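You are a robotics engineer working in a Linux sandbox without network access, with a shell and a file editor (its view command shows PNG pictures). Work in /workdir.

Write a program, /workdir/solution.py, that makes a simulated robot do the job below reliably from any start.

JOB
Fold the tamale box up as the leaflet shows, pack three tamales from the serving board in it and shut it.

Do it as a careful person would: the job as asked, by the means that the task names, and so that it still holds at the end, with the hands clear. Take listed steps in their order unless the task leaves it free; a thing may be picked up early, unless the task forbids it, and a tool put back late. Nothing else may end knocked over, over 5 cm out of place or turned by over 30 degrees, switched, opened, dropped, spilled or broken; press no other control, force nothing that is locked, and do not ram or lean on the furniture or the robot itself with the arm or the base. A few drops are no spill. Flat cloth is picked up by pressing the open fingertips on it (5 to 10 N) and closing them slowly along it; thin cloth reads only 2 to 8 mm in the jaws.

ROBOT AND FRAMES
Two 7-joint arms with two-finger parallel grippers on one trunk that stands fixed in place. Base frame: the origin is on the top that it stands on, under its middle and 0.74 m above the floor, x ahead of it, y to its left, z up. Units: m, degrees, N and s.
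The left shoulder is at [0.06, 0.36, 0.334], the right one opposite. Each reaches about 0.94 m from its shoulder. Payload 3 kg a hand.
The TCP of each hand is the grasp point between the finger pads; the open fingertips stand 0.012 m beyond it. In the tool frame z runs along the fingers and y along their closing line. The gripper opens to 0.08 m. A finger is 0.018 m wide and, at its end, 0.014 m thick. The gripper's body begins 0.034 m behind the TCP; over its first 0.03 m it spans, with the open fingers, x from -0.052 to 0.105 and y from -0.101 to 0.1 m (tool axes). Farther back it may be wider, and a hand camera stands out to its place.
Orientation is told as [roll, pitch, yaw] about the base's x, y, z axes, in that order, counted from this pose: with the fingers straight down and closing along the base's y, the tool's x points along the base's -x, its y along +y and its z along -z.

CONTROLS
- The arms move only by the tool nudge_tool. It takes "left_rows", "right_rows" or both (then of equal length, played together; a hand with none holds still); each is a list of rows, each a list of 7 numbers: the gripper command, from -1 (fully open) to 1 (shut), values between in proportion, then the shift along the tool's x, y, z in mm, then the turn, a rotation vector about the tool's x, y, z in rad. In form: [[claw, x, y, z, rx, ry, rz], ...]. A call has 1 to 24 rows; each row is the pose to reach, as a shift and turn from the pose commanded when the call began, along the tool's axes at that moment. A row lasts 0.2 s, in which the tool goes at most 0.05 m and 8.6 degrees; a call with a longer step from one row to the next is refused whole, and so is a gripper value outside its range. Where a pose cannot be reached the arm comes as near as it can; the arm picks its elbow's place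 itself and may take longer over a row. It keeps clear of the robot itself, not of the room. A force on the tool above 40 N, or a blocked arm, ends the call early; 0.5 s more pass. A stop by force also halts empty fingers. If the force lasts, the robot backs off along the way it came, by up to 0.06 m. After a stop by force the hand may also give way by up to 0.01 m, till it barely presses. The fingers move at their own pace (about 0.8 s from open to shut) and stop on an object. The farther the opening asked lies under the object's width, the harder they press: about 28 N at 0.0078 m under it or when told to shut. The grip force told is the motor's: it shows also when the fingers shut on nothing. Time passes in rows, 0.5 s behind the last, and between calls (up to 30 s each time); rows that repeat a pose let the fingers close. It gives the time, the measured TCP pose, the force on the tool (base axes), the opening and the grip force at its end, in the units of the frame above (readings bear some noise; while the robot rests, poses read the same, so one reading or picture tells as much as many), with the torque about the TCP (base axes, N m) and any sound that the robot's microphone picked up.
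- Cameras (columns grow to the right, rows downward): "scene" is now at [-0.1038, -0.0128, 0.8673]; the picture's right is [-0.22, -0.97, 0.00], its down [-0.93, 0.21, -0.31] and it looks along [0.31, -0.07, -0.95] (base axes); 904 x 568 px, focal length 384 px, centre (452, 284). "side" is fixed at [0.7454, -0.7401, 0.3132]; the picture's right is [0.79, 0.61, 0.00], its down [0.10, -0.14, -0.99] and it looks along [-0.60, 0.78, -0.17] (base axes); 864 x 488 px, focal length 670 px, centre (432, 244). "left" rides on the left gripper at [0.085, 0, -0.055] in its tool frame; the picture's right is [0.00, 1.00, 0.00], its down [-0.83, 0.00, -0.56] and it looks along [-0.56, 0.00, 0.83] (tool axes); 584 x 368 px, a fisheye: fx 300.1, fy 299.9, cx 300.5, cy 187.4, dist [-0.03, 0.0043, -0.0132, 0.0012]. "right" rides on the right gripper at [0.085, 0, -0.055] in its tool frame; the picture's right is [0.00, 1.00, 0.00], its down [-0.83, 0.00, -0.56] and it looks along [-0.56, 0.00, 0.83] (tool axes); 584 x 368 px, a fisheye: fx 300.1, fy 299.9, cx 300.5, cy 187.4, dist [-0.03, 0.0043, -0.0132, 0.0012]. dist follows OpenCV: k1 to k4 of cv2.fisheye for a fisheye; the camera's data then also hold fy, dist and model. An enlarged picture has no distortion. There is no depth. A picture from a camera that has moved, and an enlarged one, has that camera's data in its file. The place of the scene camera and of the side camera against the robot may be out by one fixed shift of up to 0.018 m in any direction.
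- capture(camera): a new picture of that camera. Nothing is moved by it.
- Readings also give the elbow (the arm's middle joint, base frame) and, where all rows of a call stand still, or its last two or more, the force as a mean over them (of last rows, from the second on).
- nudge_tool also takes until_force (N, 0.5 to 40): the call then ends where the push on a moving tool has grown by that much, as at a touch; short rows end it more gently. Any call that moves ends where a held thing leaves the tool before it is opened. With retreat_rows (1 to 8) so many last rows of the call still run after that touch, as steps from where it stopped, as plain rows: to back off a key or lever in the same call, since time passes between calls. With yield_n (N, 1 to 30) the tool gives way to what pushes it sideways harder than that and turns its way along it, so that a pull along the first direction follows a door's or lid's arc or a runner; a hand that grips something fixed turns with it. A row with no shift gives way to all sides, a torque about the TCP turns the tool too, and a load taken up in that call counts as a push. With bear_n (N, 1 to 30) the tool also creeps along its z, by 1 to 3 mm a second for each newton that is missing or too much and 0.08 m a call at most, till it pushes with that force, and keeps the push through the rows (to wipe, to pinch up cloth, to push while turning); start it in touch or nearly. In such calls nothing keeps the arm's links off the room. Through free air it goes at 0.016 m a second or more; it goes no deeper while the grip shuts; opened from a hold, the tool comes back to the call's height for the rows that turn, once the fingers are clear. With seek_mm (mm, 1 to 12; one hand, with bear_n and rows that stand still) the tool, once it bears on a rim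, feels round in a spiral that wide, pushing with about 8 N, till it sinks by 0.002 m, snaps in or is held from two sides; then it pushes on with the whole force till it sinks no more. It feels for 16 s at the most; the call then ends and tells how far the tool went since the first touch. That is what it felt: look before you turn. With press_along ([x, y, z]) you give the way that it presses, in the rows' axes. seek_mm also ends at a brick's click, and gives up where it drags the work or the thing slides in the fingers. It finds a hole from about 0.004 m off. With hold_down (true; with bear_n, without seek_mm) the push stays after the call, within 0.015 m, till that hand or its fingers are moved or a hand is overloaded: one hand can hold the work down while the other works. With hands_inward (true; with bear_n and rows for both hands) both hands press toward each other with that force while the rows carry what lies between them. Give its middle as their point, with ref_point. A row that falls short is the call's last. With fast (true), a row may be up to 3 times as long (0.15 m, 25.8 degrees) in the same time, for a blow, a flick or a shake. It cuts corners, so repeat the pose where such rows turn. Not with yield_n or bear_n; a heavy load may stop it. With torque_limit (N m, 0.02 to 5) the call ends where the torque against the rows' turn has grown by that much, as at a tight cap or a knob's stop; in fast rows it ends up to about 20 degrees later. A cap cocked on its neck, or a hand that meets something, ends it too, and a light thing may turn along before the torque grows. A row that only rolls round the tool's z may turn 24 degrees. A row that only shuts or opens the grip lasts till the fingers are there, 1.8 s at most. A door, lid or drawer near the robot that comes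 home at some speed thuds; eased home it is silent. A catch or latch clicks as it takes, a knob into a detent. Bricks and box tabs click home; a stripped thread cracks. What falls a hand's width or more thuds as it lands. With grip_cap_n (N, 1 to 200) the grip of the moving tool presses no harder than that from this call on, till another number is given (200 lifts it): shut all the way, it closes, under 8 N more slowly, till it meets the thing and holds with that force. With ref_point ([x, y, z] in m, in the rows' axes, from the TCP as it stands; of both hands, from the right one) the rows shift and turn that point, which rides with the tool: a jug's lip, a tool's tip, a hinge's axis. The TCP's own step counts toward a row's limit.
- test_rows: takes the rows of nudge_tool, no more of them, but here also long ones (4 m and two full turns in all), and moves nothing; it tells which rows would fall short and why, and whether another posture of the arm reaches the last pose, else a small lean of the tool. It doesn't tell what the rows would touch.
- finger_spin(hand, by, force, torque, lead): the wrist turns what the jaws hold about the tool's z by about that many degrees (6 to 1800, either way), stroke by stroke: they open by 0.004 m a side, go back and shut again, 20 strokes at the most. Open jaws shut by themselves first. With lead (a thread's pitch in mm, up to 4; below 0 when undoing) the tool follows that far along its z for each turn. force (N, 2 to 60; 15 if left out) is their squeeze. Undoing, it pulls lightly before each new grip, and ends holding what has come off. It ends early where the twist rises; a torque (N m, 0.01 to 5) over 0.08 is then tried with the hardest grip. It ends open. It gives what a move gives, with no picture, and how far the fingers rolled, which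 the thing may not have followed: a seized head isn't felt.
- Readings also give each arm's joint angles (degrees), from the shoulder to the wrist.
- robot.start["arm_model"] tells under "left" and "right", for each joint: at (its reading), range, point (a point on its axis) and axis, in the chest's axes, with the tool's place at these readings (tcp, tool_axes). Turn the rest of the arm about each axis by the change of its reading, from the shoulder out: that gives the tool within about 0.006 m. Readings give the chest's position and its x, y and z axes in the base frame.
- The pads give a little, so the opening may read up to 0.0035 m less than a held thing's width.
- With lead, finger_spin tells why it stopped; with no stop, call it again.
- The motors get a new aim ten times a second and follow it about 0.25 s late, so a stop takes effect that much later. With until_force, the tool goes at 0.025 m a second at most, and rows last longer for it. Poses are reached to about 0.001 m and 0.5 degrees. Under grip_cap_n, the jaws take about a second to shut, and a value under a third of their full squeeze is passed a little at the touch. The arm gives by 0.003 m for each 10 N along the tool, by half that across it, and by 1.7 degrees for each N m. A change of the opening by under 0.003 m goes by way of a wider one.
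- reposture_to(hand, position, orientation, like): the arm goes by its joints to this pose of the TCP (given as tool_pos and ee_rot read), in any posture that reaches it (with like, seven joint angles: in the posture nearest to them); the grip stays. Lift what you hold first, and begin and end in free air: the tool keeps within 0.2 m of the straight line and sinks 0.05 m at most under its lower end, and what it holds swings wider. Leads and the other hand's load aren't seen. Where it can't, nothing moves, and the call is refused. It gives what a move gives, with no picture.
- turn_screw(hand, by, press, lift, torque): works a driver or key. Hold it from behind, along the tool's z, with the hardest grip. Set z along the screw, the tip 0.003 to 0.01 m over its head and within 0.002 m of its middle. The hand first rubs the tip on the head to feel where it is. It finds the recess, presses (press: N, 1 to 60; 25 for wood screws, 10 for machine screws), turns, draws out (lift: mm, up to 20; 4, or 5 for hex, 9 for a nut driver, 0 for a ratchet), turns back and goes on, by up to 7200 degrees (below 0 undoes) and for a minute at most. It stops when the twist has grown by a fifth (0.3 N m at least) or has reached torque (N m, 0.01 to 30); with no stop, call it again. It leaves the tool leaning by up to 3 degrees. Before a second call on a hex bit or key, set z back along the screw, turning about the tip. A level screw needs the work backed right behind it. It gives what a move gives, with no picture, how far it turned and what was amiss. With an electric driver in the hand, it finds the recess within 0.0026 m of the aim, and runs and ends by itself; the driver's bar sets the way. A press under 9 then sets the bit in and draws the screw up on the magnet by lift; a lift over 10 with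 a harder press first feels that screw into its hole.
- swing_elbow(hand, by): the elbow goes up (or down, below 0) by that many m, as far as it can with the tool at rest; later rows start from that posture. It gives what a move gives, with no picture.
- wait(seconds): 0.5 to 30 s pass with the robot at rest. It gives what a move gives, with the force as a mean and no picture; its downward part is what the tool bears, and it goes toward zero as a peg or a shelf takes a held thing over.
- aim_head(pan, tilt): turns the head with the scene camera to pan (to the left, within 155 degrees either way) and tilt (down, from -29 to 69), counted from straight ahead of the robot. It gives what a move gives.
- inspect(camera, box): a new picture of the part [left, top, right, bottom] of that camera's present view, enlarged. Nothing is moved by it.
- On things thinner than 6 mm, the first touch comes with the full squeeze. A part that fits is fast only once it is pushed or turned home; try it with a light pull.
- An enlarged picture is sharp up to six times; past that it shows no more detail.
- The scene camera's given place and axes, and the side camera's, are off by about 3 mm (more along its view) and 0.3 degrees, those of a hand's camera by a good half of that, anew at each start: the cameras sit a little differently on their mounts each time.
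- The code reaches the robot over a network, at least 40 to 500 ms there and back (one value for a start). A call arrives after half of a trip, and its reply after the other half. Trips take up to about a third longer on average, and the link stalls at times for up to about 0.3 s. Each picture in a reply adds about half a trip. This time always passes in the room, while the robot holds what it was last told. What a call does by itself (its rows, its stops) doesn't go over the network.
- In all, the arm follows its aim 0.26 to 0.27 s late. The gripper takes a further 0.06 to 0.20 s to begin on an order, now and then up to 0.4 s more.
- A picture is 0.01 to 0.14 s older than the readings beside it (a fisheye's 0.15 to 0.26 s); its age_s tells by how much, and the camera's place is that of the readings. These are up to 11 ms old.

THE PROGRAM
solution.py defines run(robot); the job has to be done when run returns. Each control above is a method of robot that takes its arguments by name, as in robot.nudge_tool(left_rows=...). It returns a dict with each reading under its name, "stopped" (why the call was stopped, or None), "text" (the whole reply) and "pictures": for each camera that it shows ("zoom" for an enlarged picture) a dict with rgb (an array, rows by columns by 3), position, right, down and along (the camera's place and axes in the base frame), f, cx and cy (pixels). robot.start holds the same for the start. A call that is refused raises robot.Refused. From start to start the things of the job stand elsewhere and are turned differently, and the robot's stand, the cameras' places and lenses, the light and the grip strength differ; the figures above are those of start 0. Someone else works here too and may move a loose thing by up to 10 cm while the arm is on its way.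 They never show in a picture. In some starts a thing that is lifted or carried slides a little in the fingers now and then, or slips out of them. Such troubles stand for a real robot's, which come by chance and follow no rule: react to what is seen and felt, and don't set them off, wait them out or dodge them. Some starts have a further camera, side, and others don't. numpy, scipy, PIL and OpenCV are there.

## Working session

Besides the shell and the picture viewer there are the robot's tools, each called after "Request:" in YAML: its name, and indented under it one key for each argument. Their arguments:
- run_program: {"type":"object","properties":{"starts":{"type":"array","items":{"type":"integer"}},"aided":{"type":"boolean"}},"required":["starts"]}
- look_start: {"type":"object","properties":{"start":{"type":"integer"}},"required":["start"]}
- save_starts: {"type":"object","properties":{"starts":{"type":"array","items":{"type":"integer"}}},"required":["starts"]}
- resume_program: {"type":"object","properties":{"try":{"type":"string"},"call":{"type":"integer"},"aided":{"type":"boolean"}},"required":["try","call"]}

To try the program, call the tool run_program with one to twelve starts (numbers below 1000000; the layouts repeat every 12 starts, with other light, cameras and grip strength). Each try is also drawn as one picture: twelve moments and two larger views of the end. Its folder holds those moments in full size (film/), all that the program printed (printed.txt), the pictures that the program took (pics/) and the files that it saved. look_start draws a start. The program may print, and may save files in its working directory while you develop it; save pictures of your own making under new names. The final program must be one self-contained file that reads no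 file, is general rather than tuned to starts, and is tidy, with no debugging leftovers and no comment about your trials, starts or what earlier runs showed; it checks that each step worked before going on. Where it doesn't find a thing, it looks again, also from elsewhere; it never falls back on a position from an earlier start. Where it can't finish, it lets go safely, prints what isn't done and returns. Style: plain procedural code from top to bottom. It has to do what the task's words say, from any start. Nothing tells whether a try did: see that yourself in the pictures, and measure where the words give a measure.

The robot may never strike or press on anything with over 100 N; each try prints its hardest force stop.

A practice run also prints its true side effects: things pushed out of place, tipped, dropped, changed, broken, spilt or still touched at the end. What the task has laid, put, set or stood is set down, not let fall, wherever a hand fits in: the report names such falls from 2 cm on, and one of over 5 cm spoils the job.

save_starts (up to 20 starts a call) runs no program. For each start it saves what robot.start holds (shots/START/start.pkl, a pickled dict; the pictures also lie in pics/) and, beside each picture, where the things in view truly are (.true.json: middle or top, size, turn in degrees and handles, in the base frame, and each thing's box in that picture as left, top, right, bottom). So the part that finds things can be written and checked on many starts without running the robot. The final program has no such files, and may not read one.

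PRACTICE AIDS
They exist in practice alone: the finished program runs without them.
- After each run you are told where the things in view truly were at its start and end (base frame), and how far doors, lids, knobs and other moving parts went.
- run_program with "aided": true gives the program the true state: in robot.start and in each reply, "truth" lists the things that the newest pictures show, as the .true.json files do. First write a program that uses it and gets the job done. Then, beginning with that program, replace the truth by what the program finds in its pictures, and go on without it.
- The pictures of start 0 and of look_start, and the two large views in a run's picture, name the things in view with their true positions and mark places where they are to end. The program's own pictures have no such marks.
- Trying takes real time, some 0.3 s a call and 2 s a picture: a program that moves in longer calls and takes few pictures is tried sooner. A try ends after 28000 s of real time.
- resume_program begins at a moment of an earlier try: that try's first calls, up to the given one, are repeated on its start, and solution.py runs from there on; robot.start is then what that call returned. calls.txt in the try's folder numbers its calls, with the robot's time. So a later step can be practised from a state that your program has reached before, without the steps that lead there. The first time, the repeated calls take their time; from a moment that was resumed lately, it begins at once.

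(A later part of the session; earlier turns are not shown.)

```bash
cd /workdir && cat p/b_vision.py
```

```text
# ---------------------------------------------------------------- the box as hinged panels, 3 mm thick

def symmetric(points):
    return points + [(-x, y) for x, y in points[::-1]]


def flipped(points, sign_x, sign_y=1):
    return [(sign_x * x, sign_y * y) for x, y in points]


SIDE = [(86.5, -70.7), (139.2, -70.7), (139.2, 70.7), (86.5, 70.7)]
EAR = [(89.2, 70.7), (137.4, 70.7), (137.4, 110.3), (127.3, 130.3), (89.2, 130.3)]
WING = [(82, 133.4), (90, 135.9), (99.5, 141.1), (109.6, 152.6), (117.7, 165.1), (126.5, 182.4), (126.5, 241.1),
        (82, 258.4)]
# name: (the panel it hangs on, the point of its crease nearest to the origin, its outline in the flat blank)
PANELS = {
    'floor': (None, (0, 74), symmetric([(86.5, -74), (86.5, 74)])),
    'far': ('floor', (86.5, 0), SIDE),
    'near': ('floor', (-86.5, 0), flipped(SIDE, -1)),
    'far_front_ear': ('far', (0, -70.7), flipped(EAR, 1, -1)),
    'near_front_ear': ('near', (0, -70.7), flipped(EAR, -1, -1)),
    'far_back_ear': ('far', (0, 70.7), EAR),
    'near_back_ear': ('near', (0, 70.7), flipped(EAR, -1)),
    'front': ('floor', (0, -74), symmetric([(86.5, -127.1), (86.5, -74)])),
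    'rim': ('front', (0, -127.1), symmetric([(83, -133.9), (83, -127.1)])),
    'inner': ('rim', (0, -133.9), symmetric([(81.1, -184.4), (82.9, -133.9)])),
    'back': (None, (0, 74), symmetric([(86.5, 74), (86.5, 127)])),
    'lid': ('back', (0, 127), symmetric([(82.4, 127), (82.4, 265.2)])),
    'far_wing': ('lid', (82, 0), WING),
    'near_wing': ('lid', (-82, 0), flipped(WING, -1)),
    'flap': ('lid', (0, 265.2), symmetric([(76.5, 265.2), (65.5, 309.4)])),
}


def build_model():
    """The panels' bounding planes, and marks along the borders of their faces with the normals and panel of each."""
    planes = np.tile([0, 0, 1.0, -3], (len(PANELS), 10, 1))
    planes[:, 1] = 0, 0, -1, 0
    marks = []
    for k, (_, _, outline) in enumerate(PANELS.values()):
        corners = np.c_[outline, np.zeros(len(outline))]
        for j, (a, b) in enumerate(zip(corners, np.roll(corners, 1, 0))):
            normal = unit(np.cross(b - a, Z))
            normal *= np.sign(normal @ (a - corners.mean(0)))
            planes[k, j + 2] = *normal, -normal @ a
            count = max(1, int(np.linalg.norm(b - a) / 5))
            for x, y, _ in a + np.outer(shares(count) - 0.5 / count, b - a):
                on_tab = y < -184 and 27 < abs(x) < 68
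                marks += [(x, y, z, *normal, 0, 0, z / 1.5 - 1, k) for z in (0, 3) if not on_tab]
    marks = np.array(marks)
    beyond = np.c_[marks[:, :2] + 0.8 * marks[:, 3:5], np.full(len(marks), 1.5), np.ones(len(marks))]
    is_cut = ((planes @ beyond.T).max(1) > 0).all(0)
    return planes, marks[:, :3], marks[:, 3:6], marks[:, 6:9], marks[:, 9].astype(int), is_cut


PLANES, MARKS, EDGE_NORMALS, FACE_NORMALS, OWNER, IS_CUT = build_model()


def frames(box):
    """The rotations and shifts that take the panels from the flat blank to their places."""
    found = {}
    for name, (parent, crease, _) in PANELS.items():
        R, t = found[parent] if parent else box_frame(box)
        pivot = np.array([*crease, 1.5])
        turn = rot(unit(np.cross(pivot, Z)), box[name])
        found[name] = R @ turn, t + R @ (pivot - turn @ pivot)
    return [np.array(values) for values in zip(*found.values())]


def turned(R, vectors):
    return np.einsum('nij,nj->ni', R[OWNER], vectors)


def placed(panels):
    return turned(panels[0], MARKS) + panels[1][OWNER]


def hanging_on(name):
    """The numbers of a panel and of all that hang on it."""
    children = [child for child, (parent, _, _) in PANELS.items() if parent == name]
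    return [list(PANELS).index(name)] + [k for child in children for k in hanging_on(child)]


def first_hit(panels, eye, points):
    """Where the rays from an eye through points first meet the card: 1 is at the point, inf is never."""
    R, t = panels
    normals = np.einsum('kij,kpj->kpi', R, PLANES[..., :3])
    height = dot(normals, (eye - t)[:, None]) + PLANES[..., 3]
    rate = normals @ (points - eye).T
    crossing = -height[..., None] / np.where(np.abs(rate) < 1e-9, 1e-9, rate)
    enter, leave = np.where(rate < 0, crossing, 0).max(1), np.where(rate >= 0, crossing, np.inf).min(1)
    return np.where(enter < leave, enter, np.inf).min(0)


# ---------------------------------------------------------------- pictures

MAST = [((22, 0, 0), (22, 0, 25), 52), ((5, 0, 140), (62, 0, 140), 31), ((15, 0, 20), (15, 0, 140), 25),
        ((10, 0, 140), (-110, 0, 600), 22)]


def robot_capsules(camera):
    """Capsules (end, end, radius) round the parts of the robot that can hide something from a camera."""
    parts = list(MAST)
    for hand in 'LF':
        joints = chain(hand, np.array(reading(hand, 'joint angles')))[2]
        p, R = measured(hand)
        half = opening(hand) / 2
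        parts += [(joints[1] * [1, 1, 0] - 30 * X, joints[1], 95), (joints[1], joints[3], 90)]
        parts += [(p + R @ [0, s * (half + 7), 5], p + R @ [0, s * (half + 20), -35], 17) for s in (-1, 1)]
        if hand != camera:
            parts += [(joints[3], joints[5], 95), (joints[5], p - 150 * R[:, 2], 62),
                      (p + R @ [0, -75, -70], p + R @ [0, 75, -70], 44),
                      (p + R @ [-35, 0, -65], p + R @ [85, 0, -65], 28)]
    return parts


def hidden(view, points):
    distance = np.linalg.norm(points - view.eye, axis=-1)
    ray = (points - view.eye) / distance[..., None]
    covered = np.zeros(distance.shape, bool)
    for a, b, radius in view.capsules:
        a, b = a - view.eye, np.subtract(b, a)
        along = ray @ b
        near = a + np.clip(((ray @ a) * along - a @ b) / np.maximum(b @ b - along ** 2, 1e-6), 0, 1)[..., None] * b
        covered |= np.linalg.norm(near - np.clip(dot(near, ray), 0, distance)[..., None] * ray, axis=-1) < radius
    return covered


def correct(view):
    """Sets a view's eye and axes from the picture's data and what is known of its camera's seat."""
    error, data = S.seats[view.camera], view.data
    view.eye = 1000 * S.M @ data['position'] + view.mount @ error[:3]
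    view.axes = rot(view.mount @ error[3:], 1) @ S.M @ np.array([data['right'], data['down'], data['along']]).T


def make_view(camera, data):
    """A picture with three layers: light, redness, and tint (1 on card, 0 on grey things and on the board)."""
    r, g, b = np.log(cv2.GaussianBlur(data['rgb'].astype(np.float32), (0, 0), 0.7) + 4).transpose(2, 0, 1)
    warm, red, lit = r - b, cv2.GaussianBlur(r + b - 2 * g, (0, 0), 1), g >= min(np.log(35), np.median(g))
    grey = lit & (np.abs(warm - np.percentile(warm[lit], 25)) < 0.04)
    warm, red = warm - np.median(warm[grey]), red - np.median(red[grey])
    view = SimpleNamespace(camera=camera, data=data, capsules=robot_capsules(camera), light=g, red=red,
                           mount=np.eye(3) if camera == 'S' else measured(camera)[1],
                           tint=np.clip((warm - 8 * np.maximum(red - 0.01, 0)) / 0.39, 0, 1.3))
    correct(view)
    return view


def pixels(view, points):
    d, data = (points - view.eye) @ view.axes, view.data
    if data.get('model') == 'fisheye':
        off = np.hypot(d[..., 0], d[..., 1]) + 1e-9
        angle = np.arctan2(off, d[..., 2])
        scale = np.where(angle < 1.05, angle * np.polyval([*data['dist'][::-1], 1], angle ** 2), 1e3) / off
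    else:
        scale = 1 / np.maximum(d[..., 2], 1e-3)
    return d[..., :2] * scale[..., None] * [data['f'], data.get('fy', data['f'])] + [data['cx'], data['cy']]


def sample(view, layer, points):
    """A layer's values at a table of points; nan outside the picture."""
    if not points.size:
        return np.zeros(points.shape[:2])
    uv = np.clip(pixels(view, points), -9, 9999).astype(np.float32)
    return cv2.remap(layer, uv[..., 0], uv[..., 1], cv2.INTER_LINEAR, borderValue=np.nan)


def look(camera):
    """A new view from a hand's camera, or the whole view of the scene camera ('S')."""
    name = S.arm.get(camera, 'scene')
    return make_view(camera, S.robot.capture(camera=name)['pictures'][name])


def close_look(point=None):
    """An enlarged view from the scene camera, of the box unless a point is given."""
    if point is None:
        marks = placed(frames(S.box))
        point = (marks.min(0) + marks.max(0)) / 2
    size = np.array(S.scene.data['rgb'].shape[1::-1])
    half = np.minimum(S.scene.data['f'] * np.array([0.36, 0.252]), size / 2)
    middle = np.clip(pixels(S.scene, np.array(point, float)), half, size - half)
    reply = S.robot.inspect(camera='scene', box=[int(v) for v in (*(middle - half), *(middle + half))])
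    return make_view('S', reply['pictures']['zoom'])


# ---------------------------------------------------------------- fitting the model to pictures

def silhouette(view, panels, margin, among=True):
    """The marks on the box's outline in a view: their numbers, their places and the way out from each."""
    points = placed(panels)
    ray = unit(points - view.eye)
    edge, face = turned(panels[0], EDGE_NORMALS), turned(panels[0], FACE_NORMALS)
    out = unit(np.cross(np.cross(edge, face), ray))
    out *= np.sign(dot(out, edge + face))[:, None]
    keep = np.flatnonzero(among & (dot(edge, ray) * dot(face, ray) < 0))
    for gap in (0.6, margin):
        keep = keep[np.isinf(first_hit(panels, view.eye, points[keep] + gap * out[keep]))]
    keep = keep[~hidden(view, points[keep])]
    return keep, points[keep], out[keep]


def edge_offsets(view, points, out, span):
    """For each point: how far out the card's tint ends, how clearly (nan outside the picture) and how noisily."""
    pixel = np.linalg.norm(points - view.eye, axis=1) / view.data['f']
    step = np.maximum(0.5 * pixel, span / 16)
    ticks = np.outer(step, np.arange(-22, 23))
    line = points[:, None] + ticks[..., None] * out[:, None]
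    side = np.cross(out, unit(points - view.eye))[:, None]
    tint = np.mean([sample(view, view.tint, line + s * side) for s in (-1.5, 0, 1.5)], axis=0)
    seen, tint = np.isfinite(tint).all(1), np.nan_to_num(tint)
    weights = enumerate((0.3, 0.3, 0.2, 0.12, 0.08), 1)
    drop = sum(weight * (tint[:, 5 - k:40 - k] - tint[:, 5 + k:40 + k]) for k, weight in weights)
    best = np.argmax((drop * np.exp(-0.5 * (ticks[:, 5:-5] / span) ** 2))[:, 1:-1], axis=1) + 1
    a, b, c = (drop[np.arange(len(best)), best + k] for k in (-1, 0, 1))
    offset = step * (best - 17 + np.clip(0.5 * (a - c) / np.minimum(a - 2 * b + c, -1e-6), -1, 1))
    return offset, np.where(seen, np.clip((b - 0.18) / 0.2, 0, 1), np.nan), np.hypot(0.4, 0.4 * pixel)


def fit(views, guess, spread, spans=(8, 5, 3, 2, 2), cameras=''):
    """Fits the box's values named in spread (how far each may be off), and the seats of the cameras named.

    Returns the box, and the share of its outline in sight that the pictures confirm.
    """
    box = dict(guess)
    seats = [v for camera in cameras for v in [10 if camera == 'S' else 1.5] * 3 + [0.3 if camera == 'S' else 0.2] * 3]
    loose = np.array([*spread.values(), *seats], float)
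    for span in spans:
        panels = frames(box)
        rates = np.stack([placed(frames({**box, k: box[k] + 0.1})) - placed(panels) for k in spread], axis=2) / 0.1
        rows = []
        for view in views:
            keep, points, out = silhouette(view, panels, span + 1)
            by_seat = -np.c_[out @ view.mount, np.radians(np.cross(points - view.eye, out)) @ view.mount]
            by_value = np.einsum('ni,nik->nk', out, rates[keep])
            rows.append(np.column_stack([*edge_offsets(view, points, out, span), by_value,
                                         *(by_seat * (camera == view.camera) for camera in cameras)]))
        rows = np.vstack(rows)
        rows = rows[np.isfinite(rows[:, 1])]
        (offset, clear, noise), slopes = rows[:, :3].T, rows[:, 3:]
        moved = np.array([*(box[k] - guess[k] for k in spread), *(v for camera in cameras for v in S.seats[camera])])
        change = np.zeros(len(loose))
        for _ in range(6):
            weight = 0.2 * clear / noise ** 2 / (1 + ((offset - slopes @ change) / (noise + span / 2.5)) ** 2) ** 2
            change = np.linalg.solve(slopes.T * weight @ slopes + np.diag(loose ** -2),
                                     slopes.T @ (weight * offset) - moved / loose ** 2)
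        for k, value in zip(spread, change):
            box[k] += value
        for camera, value in zip(cameras, change[len(spread):].reshape(-1, 6)):
            S.seats[camera] = S.seats[camera] + value
        for view in views:
            correct(view)
    agree = (np.abs(offset - slopes @ change) < 1 + noise) & (clear > 0.5)
    return box, agree.sum() / max(len(agree), 50)


def level_grid(x, y, z, reach, cell):
    ticks = np.arange(-reach, reach + 1, cell, dtype=float)
    return np.stack(np.broadcast_arrays(x + ticks[None], y + ticks[:, None], z), axis=2)


def search(view, box, reach, turn):
    """The box shifted and turned to where its outline best covers the card-coloured part of a view from above."""
    cell, half = 4, 360
    grid = level_grid(box['x'], box['y'], 0, half + reach, cell)
    card = np.nan_to_num(np.clip((sample(view, view.tint, grid) - 0.55) / 0.2, -0.4, 1)) * ~hidden(view, grid)
    found = []
    for yaw in box['yaw'] + np.arange(-turn, turn + 1, 3):
        points = placed(frames({**box, 'yaw': yaw}))
        shadow = view.eye + (points - view.eye) * view.eye[2] / (view.eye[2] - points[:, 2:])
        shadow = np.int32(16 * (shadow[:, :2] - [box['x'], box['y']] + half) / cell)
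        shape = np.zeros((2 * half // cell + 1,) * 2, np.float32)
        for k in range(len(PANELS)):
            cv2.fillConvexPoly(shape, cv2.convexHull(shadow[OWNER == k]), 1, shift=4)
        shape = cv2.erode(shape, np.ones((2, 2)))
        shape = 2.5 * shape - 1.5 * cv2.dilate(shape, np.ones((11, 11)))
        _, score, _, (u, v) = cv2.minMaxLoc(cv2.matchTemplate(np.float32(card), shape, cv2.TM_CCORR))
        found.append((score, box['x'] + cell * u - reach, box['y'] + cell * v - reach, yaw))
    return {**box, **dict(zip(POSE, max(found)[1:]))}


def evidence(views, box, name):
    """How well a panel and those that hang on it match the pictures, by their outline and their cut edges."""
    panels = frames(box)
    moving = np.isin(OWNER, hanging_on(name))
    cut = moving & IS_CUT & (MARKS[:, 2] > 0)
    middles = (placed(panels) - 1.5 * turned(panels[0], FACE_NORMALS))[cut]
    along = turned(panels[0], np.cross(EDGE_NORMALS, Z))[cut]
    total = 0
    for view in views:
        distance = np.linalg.norm(middles - view.eye, axis=1)
        across = np.cross(along, unit(middles - view.eye))
        shown = (first_hit(panels, view.eye, middles) > 1 - 7 / distance) & ~hidden(view, middles)
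        light = sample(view, view.light, middles[:, None] + unit(across)[:, None] * np.linspace(-2.5, 2.5, 7)[:, None])
        total += np.nansum(shown * np.linalg.norm(across, axis=1) * (np.minimum(np.ptp(light, axis=1), 0.45) - 0.2))
        _, points, out = silhouette(view, panels, 4, moving)
        tint = sample(view, view.tint, points[:, None] + out[:, None] * np.array([[-3], [-1.5], [1.5], [3]]))
        total += 0.4 * np.nansum(np.minimum(tint, 1) @ [0.5, 0.5, -0.5, -0.5] - 0.3)
    return total


def scan(views, box, **angles):
    """The box with some creases set to those of the given angles that the pictures bear out best."""
    choices = [{**box, **dict(zip(angles, values))} for values in itertools.product(*angles.values())]
    return max(choices, key=lambda choice: evidence(views, choice, next(iter(angles))))


def find_leaflet(views):
    """Middle (x, y) and yaw of the foot of the leaflet's face, or None if it does not stand ahead of the robot."""
    t = np.linspace(0.04, 0.96, 12)
    border = np.array([(u, 0) for u in np.linspace(-195, 195, 24)] + [(u, 297 * v) for u in (-210, 210) for v in t])
    inward = np.repeat([[0, 1], [1, 0], [-1, 0]], [24, 12, 12], axis=0)
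    face = np.array([Y, [0.451, 0, 0.893]])
    best = 360, 200, 0
    for counts, sizes, gap in (((24, 20, 15), (5, 8, 2), 6), ((5, 5, 5), (1.5, 3, 0.7), 3),
                               ((4, 3, 4), (0.5, 1.5, 0.25), 1.8)):
        xs, ys, yaws = (value + size * np.arange(-n, n + 1) for value, n, size in zip(best, counts, sizes))
        spots = np.stack(np.meshgrid(xs, ys, [0]), axis=-1).reshape(-1, 1, 3)
        found = []
        for yaw in yaws:
            inner, outer = (spots + (border + s * gap * inward) @ face @ rot(Z, yaw).T for s in (1, -1))
            steps = [sample(view, view.light, inner) - sample(view, view.light, outer) for view in views]
            scores = np.nan_to_num(np.clip(steps, -0.1, 0.2)).mean((0, 2))
            found.append((scores.max(), *spots[np.argmax(scores), 0, :2], yaw))
        score, *best = max(found)
    return best if score > 0.038 else None


def yellow(view, points):
    return np.float32(np.nan_to_num(np.clip(-sample(view, view.red, points), 0.09, 0.22), nan=0.09))


def find_tamales(view, x, y, reach):
    """Up to three tamales round a place, as (x, y, yaw): yellow bars, less red than what lies round them."""
    cell, half = 2, 70
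    table = yellow(view, level_grid(x, y, 23, half + reach, cell))
    local = level_grid(0, 0, 0, half, cell)
    yaws, scores = np.arange(-90, 90, 3), []
    for yaw in yaws:
        across, along, _ = np.abs(local @ rot(Z, yaw)).transpose(2, 0, 1)
        distance = np.hypot(across, np.maximum(along - 35, 0))
        bar, ring = distance < 18, (distance >= 18) & (distance < 27)
        scores.append(cv2.matchTemplate(table, np.float32(bar / bar.sum() - ring / ring.sum()), cv2.TM_CCORR))
    best, spots = np.max(scores, axis=0), level_grid(x, y, 23, reach, cell)
    found = []
    while len(found) < 3 and best.max() > 0.04:
        v, u = np.unravel_index(np.argmax(best), best.shape)
        yaw = yaws[np.argmax([score[v, u] for score in scores])]
        found.append((*spots[v, u, :2], yaw))
        across, along, _ = np.abs((spots - spots[v, u]) @ rot(Z, yaw)).transpose(2, 0, 1)
        best[(across < 30) & (along < 85)] = 0
    return found


def fit_tamale(views, x, y, yaw):
    """Middle, yaw and tilt of the tamale near a place, and how clearly it shows so in the poorer of two views."""
    inner = [(s, t, 0) for s in (-15, 0, 15) for t in np.linspace(-35, 35, 6)] + [(0, t, 0) for t in (-48, 48)] * 2
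    outer = [(s, t, 0) for s in (-22, 22) for t in np.linspace(-35, 35, 6)] + [(0, t, 0) for t in (-58, 58)] * 2
    weights = np.r_[np.ones(len(inner)) / len(inner), -np.ones(len(outer)) / len(outer)]
    draw, middle, spread = np.random.default_rng(0), [x, y, 28, yaw, 0], np.diag([10, 10, 16, 14, 24]) ** 2
    for _ in range(14):
        poses = draw.multivariate_normal(middle, spread, 2000)
        axes = Rotation.from_euler('ZX', poses[:, 3:], degrees=True).as_matrix()
        points = poses[:, None, :3] + np.array(inner + outer) @ axes.transpose(0, 2, 1)
        scores = np.array([yellow(view, points) @ weights for view in views])
        best = np.argsort(scores.sum(0))[-120:]
        middle, spread = poses[best].mean(0), np.cov(poses[best].T)
    return middle, scores[:, best].mean(1).min()
```

```bash
cd /workdir && cat p/c_track.py
```

```text
# ---------------------------------------------------------------- keeping track of the box

def measure(views, guess, creases=(), off=15, **spread):
    """The box near a guess with the named creases at the angles seen, and the share of its outline confirmed."""
    def refined(box, *free):
        return fit(views, box, dict(x=5, y=5, yaw=2, **spread, **dict.fromkeys(free, 3)), spans=(6, 3, 2, 2))

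    box = fit(views, guess, dict(x=off, y=off, yaw=off / 3, **spread), spans=(off - 1, 0.6 * off, 5, 3))[0]
    for crease in creases:
        found = [refined(choice, crease) for choice in (box, scan(views, box, **{crease: np.arange(-20, 131, 3)}))]
        kept, scanned = (share + evidence(views, choice, crease) / 200 for choice, share in found)
        box = found[int(scanned > kept + 0.01)][0]
    return refined(box, *creases)


def confirmed(views, box):
    """The share of a box's outline that the views confirm."""
    return fit(views, box, dict(x=0.5), spans=(3,))[1]


def find_box(views, creases=(), reach=120, turn=30):
    """As measure, searching round about in the first view if the box is not plainly where it was."""
    def near(guess):
        return measure(views, guess, creases, **(dict(floor=6) if guess['floor'] else {}))

    guesses, bend = [S.box], S.box['back'] - S.box['floor']
    if 'lid' in creases:
        guesses = [{**S.box, 'back': back, 'lid': lid} for back, lid in LID_STATES]
    elif 15 < bend < 60:
        guesses = [{**S.box, 'floor': 0, 'back': bend}, {**S.box, 'floor': -bend, 'back': 0}]
    found = [near(guess) for guess in guesses]
    if max(share for _, share in found) < 0.7:
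        found += [near(search(views[0], guess, reach, turn)) for guess in guesses]
    return max(found, key=lambda result: result[1])


def follow_slip(*creases):
    """Measures the held box, and how it now lies in the fingers."""
    views = [close_look(), look('L'), look('F')]
    hold, wanted = S.hold, box_pose()
    if S.box['up'] < 20:
        box = measure(views, S.box, creases, 4)[0]
        return S.box.update({crease: box[crease] for crease in creases})
    guesses = [{**S.box, 'up': S.box['up'] - drop, 'pitch': S.box['pitch'] - droop}
               for drop, droop in ((0, 0), (10, 6), (10, -6), (20, 12), (26, 0))]
    found = [measure(views, guess, creases, up=10, pitch=8) for guess in guesses]
    box, share = max(found, key=lambda result: result[1])
    if share < 0.3:
        raise Trouble('the box does not lie in the fingers as it should')
    S.box.update({crease: box[crease] for crease in creases})
    if abs(box['pitch'] - S.box['pitch']) > 3.5 or abs(box['up'] - S.box['up']) > 6:
        hold['lean_y'] += box['pitch'] - S.box['pitch']
        S.box = box
        _, hold['y'], height = tip(S.aim[hold['hand']])
        hold['r'] = min(height - 1.5, 52)
        carry(wanted)
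    if hold['r'] > 42:
        raise Trouble('the box has slid to the tips of the fingers')


def locate(*creases):
    """Finds the box and the angles of the creases named. If it is not seen, it looks again from elsewhere."""
    if S.hold:
        return follow_slip(*creases)
    box, share = find_box([close_look()], creases)
    if share < 0.5:
        clear_hands()
        box, share = find_box([look('S')], creases, 220, 45)
        box, share = measure([close_look(box_frame(box)[1])], box, creases)
    if share < 0.5:
        move(F=[pose(300, -60, 330, 90)], settle=1)
        box, share = find_box([look('F'), look('S')], creases, 220, 45)
        aside('F')
    if share < 0.4:
        raise Unfinished('the box is not to be seen')
    S.box = box


def has_moved(hand):
    """Looks once more from a hand that is about to touch the box, and notes the new place if it has moved."""
    views = [close_look(), look(hand)]
    box, share = find_box(views)
    if share < max(0.5, confirmed(views, S.box) + 0.2) or is_near(box['x'], box['y'], box['yaw'], 4, 2.5):
        return False
    S.box = box
    return True


def confirm_place(hand):
    if has_moved(hand):
        raise Trouble('the box is no longer where it was')


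def is_near(x, y, yaw, distance, angle):
    return np.hypot(S.box['x'] - x, S.box['y'] - y) < distance and abs(S.box['yaw'] - yaw) < angle


def find_blank():
    """Finds the flat blank with the scene camera, and sets the work frame by the way that it lies."""
    for pan in (None, 30, -30):
        if pan:
            S.last = S.robot.aim_head(pan=pan, tilt=69)
        set_mirror(1)
        S.scene = look('S')
        box = search(S.scene, {**dict.fromkeys((*POSE, *PANELS), 0.0), 'x': 200}, 280, 180)
        if abs(box['yaw']) > 90:
            set_mirror(-1)
            S.scene = make_view('S', S.scene.data)
            box.update(y=-box['y'], yaw=(360 - box['yaw']) % 360 - 180)
        S.box = box
        S.box, share = measure([close_look()], box)
        if share > 0.5:
            return
    raise Unfinished('the blank is not to be seen')


def look_around():
    """Views of the table from the scene camera and from four places of the hands."""
    views = [close_look(), look('L')]
    for goal in (pose(300, -150, 320, 90), pose(330, 20, 320, 170)):
        move(F=[goal], settle=1)
        views.append(look('F'))
    move(F=[pose(330, -260, 300, 30)])
    move(L=[pose(360, 60, 340, -170)], settle=1)
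    views.append(look('L'))
    move(L=[pose(470, 380, 340, -60)], settle=1)
    return views


def calibrate(views):
    """Learns from views of the blank how the cameras sit. It tells whether all views agree."""
    seen = find_box(views[:1])[0]
    box = fit(views[1:], seen, dict(x=30, y=30, yaw=5), spans=(25, 18, 12, 8, 5, 3))[0]
    S.seats['S'][:2] += [box['x'] - seen['x'], box['y'] - seen['y']]
    correct(views[0])
    S.box = fit(views, box, dict(x=20, y=20, yaw=5), spans=(6, 4, 3, 2, 2, 2), cameras='SLF')[0]
    return all(confirmed([view], S.box) > 0.5 for view in (views[0], views[3], views[4]))


def push_leaflet(x, y, yaw, distance):
    def finger(ahead, z):
        p, R = pose(ahead, 0, z, 0, -20)
        return rot(Z, yaw) @ p + [x, y, 0], rot(Z, yaw) @ R, OPEN

    move(F=[pose(300, 40, 260, 60), finger(-30, 110), finger(-20, 18)], step=25, settle=1)
    move(F=[finger(distance - 1, 18)], step=4, settle=2)
    move(F=[finger(distance - 25, 22), finger(distance - 40, 110), pose(300, 40, 240, 20)], step=25)
    move(F=[pose(330, -260, 300, 30)])


def survey():
    """Finds the blank, calibrates the cameras on it, and pushes the leaflet back a little if it is in the way."""
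    move(**{hand: [(np.r_[S.aim[hand][0][:2], 345], S.aim[hand][1])] for hand in 'LF'})
    move(L=[pose(470, 380, 340, -60)], F=[pose(470, -380, 340, 60)], settle=1)
    find_blank()
    first = None
    for _ in range(5):
        S.seats = {camera: np.zeros(6) for camera in 'SLF'}
        views = look_around()
        if not calibrate(views):
            continue
        leaflet = find_leaflet(views[:4])
        if not leaflet:
            break
        x, y, yaw = leaflet
        first = first or x
        foot = min(x - (end - y) * np.tan(np.radians(yaw)) for end in (60, 260))
        distance = min(41 - (x - first), 372 - foot)
        if distance < 12:
            break
        push_leaflet(x, y, yaw, distance)
    else:
        raise Unfinished('the views of the table do not agree')
    move(L=[pose(330, 20, 300, -20), pose(280, 0, 130, -20)])
    go('L', pose(280, 20, 130, -20, 10), 25)
    aside('L')
    move(F=[pose(250, -60, 200, 20), pose(170, 70, 100, 20)])
    go('F', pose(170, 70, 100, 20), 20)
    locate()
```

```bash
cd /workdir && cat p/d_handle.py
```

```text
# ---------------------------------------------------------------- ways of handling the card

def slide_blank(x, y, yaw):
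    """Drags the flat blank to a place under F's open fingertips."""
    for _ in range(7):
        if is_near(x, y, yaw, 9, 11):
            return
        shift = 1.1 * np.array([x - S.box['x'], y - S.box['y'], 0])
        shift *= min(1, 70 / np.linalg.norm(shift))
        turn = np.clip(2.5 * (yaw - S.box['yaw']), -25, 25)
        B, origin = box_frame(S.box)
        wish = (B.T @ ([170, 80, 0] - shift / 2 - origin))[:2]
        spots = np.clip(wish, [-100, -65], [100, 65]), np.clip(wish, [-50, -125], [50, 200])
        spot = B @ [*min(spots, key=lambda p: np.linalg.norm(p - wish)), 0] + origin

        def hand(t, z):
            return (*pose(*(spot + t * shift + z * Z), 20 + (t - 0.5) * turn), OPEN)

        move(F=[shifted(S.aim['F'], z=5), hand(0, 75)], step=25, settle=1)
        if has_moved('F'):
            continue
        move(F=[hand(0, 13)], step=25, settle=2)
        move(F=[hand(0, 0)], step=2.5, settle=3)
        move(F=[hand(t, 0) for t in shares(4)], step=4.5, turn=3, settle=2)
        place((*(origin + shift / 1.1)[:2], S.box['yaw'] + turn / 4))
        lift('F', 75)
        locate()
    raise Trouble('the blank does not slide to its place')


def rest_on(hand, x, y, *angles, via=()):
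    """Sets a hand's fingertips on the card, to hold it down."""
    confirm_place(hand)
    move_one(hand, [*via, against([x, y, 12], [Z], *angles)], step=12 if via else 25, settle=2)
    move_one(hand, [against([x, y, 2], [Z], *angles)], step=2.5, settle=1)


def bear(hand, newtons):
    """Presses down with a hand."""
    for _ in range(3):
        miss = newtons - force(hand)[2]
        if abs(miss) < 3:
            return
        move_one(hand, [shifted(S.aim[hand], z=-np.clip(miss / 3, -3, 7.5))], step=2.5, settle=3)


def skim_table(hand, beside):
    """Feels for the table beside the card. It returns the height at which the fingertips just clear it."""
    move_one(hand, [beside(12)], step=18, settle=1)
    move_one(hand, [beside(3)], step=3, settle=2)
    offset = (tip(measured(hand)) - tip(beside(3)))[2]
    move_one(hand, [beside(-0.6 - offset)], step=0.6, settle=2, may_stop=True)
    return 0.7 - min(offset, 1) / 2


def raise_panel(hand, name, y, width, first, last, push, upright, over=None, slack=0):
    """Raises a side wall or wing while the other hand holds the card down.

    The fingertips push on its edge and lift it by friction, then get under it and push it up to the angle
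    upright, and from there down to the angle over. The hand's angles go from first to last on the way.
    """
    hinge = np.array([PANELS[name][1][0], y, 0])
    out = X * np.sign(hinge[0])

    def edge(distance, z):
        angles = first + np.subtract(last, first) * np.clip(1 - distance / (width - 6), 0, 1)
        return against(hinge + distance * out + z * Z, [out, Z], *angles)

    def on_face(angle, r=width - 15):
        c, n = cs(angle)
        return against(hinge + out * (r * c + 1.5 * n) + Z * (1.5 + r * n - 1.5 * c), [n * out - c * Z], *last)

    low = skim_table(hand, lambda z: edge(width + 5, z))
    bear('F' if hand == 'L' else 'L', 23)
    if S.box[name] < 20:
        aim = width - push / 3
        move_one(hand, [edge(width + 5, low)] * 2 + [edge(aim, low)], step=1, settle=3)
        for _ in range(3):
            miss = push - out @ force(hand)
            if miss < 1.5:
                break
            aim -= min(miss / 2.2, 4)
            move_one(hand, [edge(aim, low)], step=1.2, settle=2)
        slid = np.clip(out @ (tip(measured(hand)) - tip(edge(width, 0))) + 0.5, -7, 7)
        place(box_pose() + [*(rot(Z, S.box['yaw']) @ out * slid)[:2], 0, 0, 0])
        aim -= slid
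        move_one(hand, [edge(aim - width * (1 - cs(a)[0]) - a / 18, low + (width - 4) * cs(a)[1])
                        for a in range(3, 58, 3)], settle=1)
        move_one(hand, [edge(0.9 * width, 0.85 * width), edge(width + 3, 0.55 * width)], step=6)
    move_one(hand, [edge(width + 3, 6)], step=6, settle=1)
    path = [edge(0.88 * width, 7), edge(0.72 * width, 0.385 * width), edge(0.5 * width, 0.52 * width)]
    move_one(hand, path + [edge(0.55 * width / np.tan(np.radians(a)), 0.55 * width) for a in (75, upright)],
             step=4, settle=2)
    if over:
        move_one(hand, [on_face(128 + (over - 128) * t, width - 15 + slack * t) for t in np.linspace(0, 1, 5)],
                 step=2.5, settle=2)
        if slack:
            move_one(hand, [shifted(S.aim[hand], z=-4)], step=1.5, settle=2)
        path = [on_face(a) for a in (140, 120, 100, 80, 65)] + [edge(0.5 * width, width + 25)]
    else:
        path = [edge(0.2 * width, 0.62 * width), edge(0.75 * width, width), edge(0.8 * width, width + 25)]
    move_one(hand, path, step=8, settle=1)


def on_wall(hold, out=0, **changes):
    """The pose of a hold on the far wall: y along it, r up it, and leaning inward with it by lean."""
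    h = SimpleNamespace(**{**hold, **changes})
    c, n = cs(h.lean)
    p, R = pose(86.5 + out - h.r * n, h.y, 1.5 + h.r * c, -90 if h.hand == 'L' else 90, -h.lean, h.lean_y)
    B, origin = (values[0] for values in frames(S.box))
    return B @ p + origin, B @ R


def pinch(hand, y, r, lean, lean_y, elbow, out=0, width=50, enter=None, hover=(0, 0)):
    """Takes the far wall between the fingers, coming down on it at enter and moving along it to y."""
    enter = enter or y
    hold = dict(hand=hand, thing='box', y=y, r=r, lean=lean, lean_y=lean_y, enter=enter)

    def closing(gap):
        """The jaws stand a slanting wall up as they close, and the hand rises with it."""
        slant = min(max(90 + lean - S.box['far'], 0), np.degrees(np.arcsin(np.clip((gap - 3) / (52 - r), 0, 1))))
        return (*shifted(on_wall(hold, out * gap / width), z=r * (cs(lean - slant)[0] - cs(lean)[0])), claw(gap))

    grip(hand, claw(width))
    go(hand, shifted(on_wall(hold, out, y=enter, r=80, lean_y=lean_y - 8), *hover), elbow)
    confirm_place(hand)
    move_one(hand, [on_wall(hold, out, y=enter, r=70, lean_y=lean_y - 4),
                    on_wall(hold, out, y=enter, r=r + 8, lean_y=lean_y - 4), closing(width)], step=14, settle=1)
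    move_one(hand, [closing(gap) for gap in np.linspace(width, 24, 4)[1:]], settle=2)
    move_one(hand, [closing(gap) for gap in range(20, -1, -4)], settle=4)
    for _ in range(3):
        if opening(hand) > 4.5 and force(hand)[2] > 4:
            hold['r'] += 3
            move_one(hand, [on_wall(hold)], settle=3)
    if not 1.2 < opening(hand) < 7.5:
        raise Trouble('the far wall is not between the fingers')
    S.hold = hold
    S.box['far'] = 90 + lean


def carry(goal, lean=None, partner=None, count=6, **options):
    """Takes the held box to a pose and its far wall to a lean. Partner gives L's pose for each share of the way."""
    hold, start = S.hold, box_pose()
    goal, leans = np.array([*goal, 0, 0][:5]), (hold['lean'], hold['lean'] if lean is None else lean)
    paths = {'L': [], 'F': []}
    for t in shares(count):
        place(start + t * (goal - start))
        hold['lean'] = leans[0] + t * (leans[1] - leans[0])
        paths[hold['hand']].append(on_wall(hold))
        if partner:
            paths['L'].append(partner(t))
    S.box['far'] = 90 + hold['lean']
    move(**paths, step=10, turn=3 if partner else 4, settle=2, **options)


def above(x, y, yaw):
    """A pose over a place that F can reach, so high that the box clears the board even if it slides in the fingers."""
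    return max(x, 210), y, yaw, OVER_BOARD


def hoist():
    carry(above(*box_pose()[:3]))
    follow_slip()


def set_down(x, y, yaw):
    """Carries the held box level and clear of the board to a place, and lowers it."""
    carry((*box_pose()[:3], OVER_BOARD))
    carry(above(x, y, yaw))
    carry((x, y, yaw))


def release():
    """Lets the far wall go and takes the hand aside."""
    hold, S.hold = S.hold, None
    move_one(hold['hand'], [(*on_wall(hold, 10 * t), claw(60 * t)) for t in shares(4)], settle=2)
    way_out = dict(y=hold['enter'], lean_y=hold['lean_y'] - (hold['y'] - hold['enter']) / 20)
    move_one(hold['hand'], [on_wall(hold, 10, r=r, **way_out) for r in (40, 85)], step=15)
    aside(hold['hand'])


def level_tray():
    """Tips the held tray back onto its floor, if it rests on its lid."""
    path = []
    if S.box['floor']:
        for change in np.diff(np.linspace(0, S.box['floor'], 7)):
            S.box.update(floor=S.box['floor'] - change, back=S.box['back'] - change)
            path.append(on_wall(S.hold))
        S.box['floor'] = 0
        move_one(S.hold['hand'], path, step=10, turn=4, settle=2)


def bring_tray(x, y, yaw, level=True):
    """Takes the tray to a place by its far wall, unless it is there. It is lifted where the board is in the way."""
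    if not S.hold:
        if is_near(x, y, yaw, 10, 4) and not (level and S.box['floor']):
            return
        if S.box['y'] > 30:
            pinch('L', 0, 30, 0, S.box['floor'], 20)
        else:
            if S.box['floor']:
                go('L', pose(*FARTHER_ASIDE), 30)
            pinch('F', -45, 24, 0, -4, 45, hover=(15, 15))
        level_tray()
        if S.box['y'] < -55:
            hoist()
    if S.box['up']:
        set_down(x, y, yaw)
    else:
        carry((x, y, yaw))
    release()
    clear_hands()
    locate()


def press_lid(hand, x, y, angles, elbow):
    """Presses the lid flat with a hand's fingertips. With its back wall raised, that tips the tray up."""
    arc = [against([x, 74 + (y - 74) * c, 12 + (y - 74) * n], [Z], *angles) for c, n in map(cs, (45, 30, 15))]
    go(hand, arc[0], elbow)
    rest_on(hand, x, y, *angles, via=arc)
    S.box.update(floor=S.box['floor'] - S.box['back'], back=0)


def fold_back_ear(hand, wall, width, first, last, elbow):
    """Sweeps a back ear round its crease with a finger that pushes low down, till the ear lies against its wall.

    The hand's angles go from first to last on the way.
    """
    side = 1 if wall == 'far' else -1

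    def post(a, height=19, gap=0):
        c, n = cs(S.box[wall] - max(0, a - 90) / 8)
        up, inward = np.array([side * c, 0, n]), np.array([-side * n, 0, c])
        c, n = cs(a)
        along, face = c * Y + n * inward, n * Y - c * inward
        p, R = against([side * 86.5, 71, 1.5] + height * up + 40 * along + (1.5 + gap) * face, [face],
                       *(first + np.subtract(last, first) * np.clip(a / 90 - 0.5, 0, 1)))
        return np.maximum(p - width / 2 * R[:, 1], [-np.inf, -np.inf, 23]), R

    start = 0 if S.box[f'{wall}_back_ear'] < 25 else 45
    grip(hand, claw(width))
    go(hand, post(start, 90, 10), elbow)
    move_one(hand, [post(start, 22, 10)], step=15)
    move_one(hand, [post(a) for a in np.linspace(start, 171, 11)], step=6, settle=2)
    move_one(hand, [post(a) for a in (155, 130, 105, 80)] + [post(65, 40), post(50, 88)], step=14)


def fold_front_ear(side, start, angles, elbow):
    """Sweeps a front ear round its crease with the pad of one of F's open fingers."""
    def post(x, y, z):
        p, R = at(side * x, -y, z, *angles)
        return p + side * 27 * R[:, 1], R

    def arc(a):
        radius = min(42, 57 - a / 8)
        return post(86.5 - radius * cs(a)[1], 71 + radius * cs(a)[0], 18 + min(a, 90) / 5)

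    grip('F', claw(40))
    go('F', post(start, 108, 90), elbow)
    move(F=[post(start, 108, 90), post(start, 108, 14)], step=15)
    move(F=[arc(a) for a in range(0, 61, 15)], step=6)
    move(F=[arc(a) for a in np.linspace(75, 112, 7)], step=7, settle=2)
    move(F=[arc(a) for a in (93, 74, 55, 37)] + [shifted(arc(27), z=65)], step=14)


def withdraw(hand):
    """Opens a hand that is at the work a little, draws it back along its fingers and lifts it."""
    p, R = S.aim[hand] = measured(hand)
    if np.linalg.norm(placed(frames(S.box)) - p, axis=1).min() < 70 or p[2] < 70:
        grip(hand, min(S.grip[hand], claw(opening(hand) + 12)), may_stop=True)
        move_one(hand, [(p - 60 * R[:, 2], R)], step=8, may_stop=True)
    p, R = S.aim[hand]
    if p[2] < 130:
        move_one(hand, [(np.r_[p[:2], 130], R)], step=15, may_stop=True)


def clear_hands():
    """Takes both hands from the work to their places aside."""
    away = [hand for hand in 'LF' if np.linalg.norm(S.aim[hand][0] - pose(*ASIDE[hand])[0]) > 5]
    for hand in away:
        with suppress(Trouble):
            withdraw(hand)
    for hand in away:
        if hand == 'F' and S.aim[hand][0][1] > 40:
            go('F', pose(220, 10, 130, 50, 5), 35)
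        aside(hand)


def lay_tamale(height):
    """Lowers the held tamale till it rests on something, and lets it go."""
    p, R = S.aim['L']
    for _ in range(3):
        move(L=[(np.r_[p[:2], height + 12], R)], step=5, settle=2, until_force=8)
        if not S.last['stopped'] or force('L')[2] > 2:
            break
    S.hold = None
    grip('L', claw(41), 3)


def let_go():
    """Sets down what is held and takes the hands away, as far as that can be done."""
    for _ in range(3):
        try:
            if S.hold and S.hold['thing'] == 'tamale':
                lay_tamale(8)
            if S.hold:
                other = 'F' if S.hold['hand'] == 'L' else 'L'
                withdraw(other)
                aside(other)
                if S.box['up']:
                    set_down(*WINGS_PLACE)
                elif S.box['y'] > 80:
                    carry((205, 130, 8))
                release()
            return clear_hands()
        except Trouble as trouble:
            print(f'While letting go: {trouble}.')
        finally:
            if not S.hold:
                place(box_pose()[:3])
```

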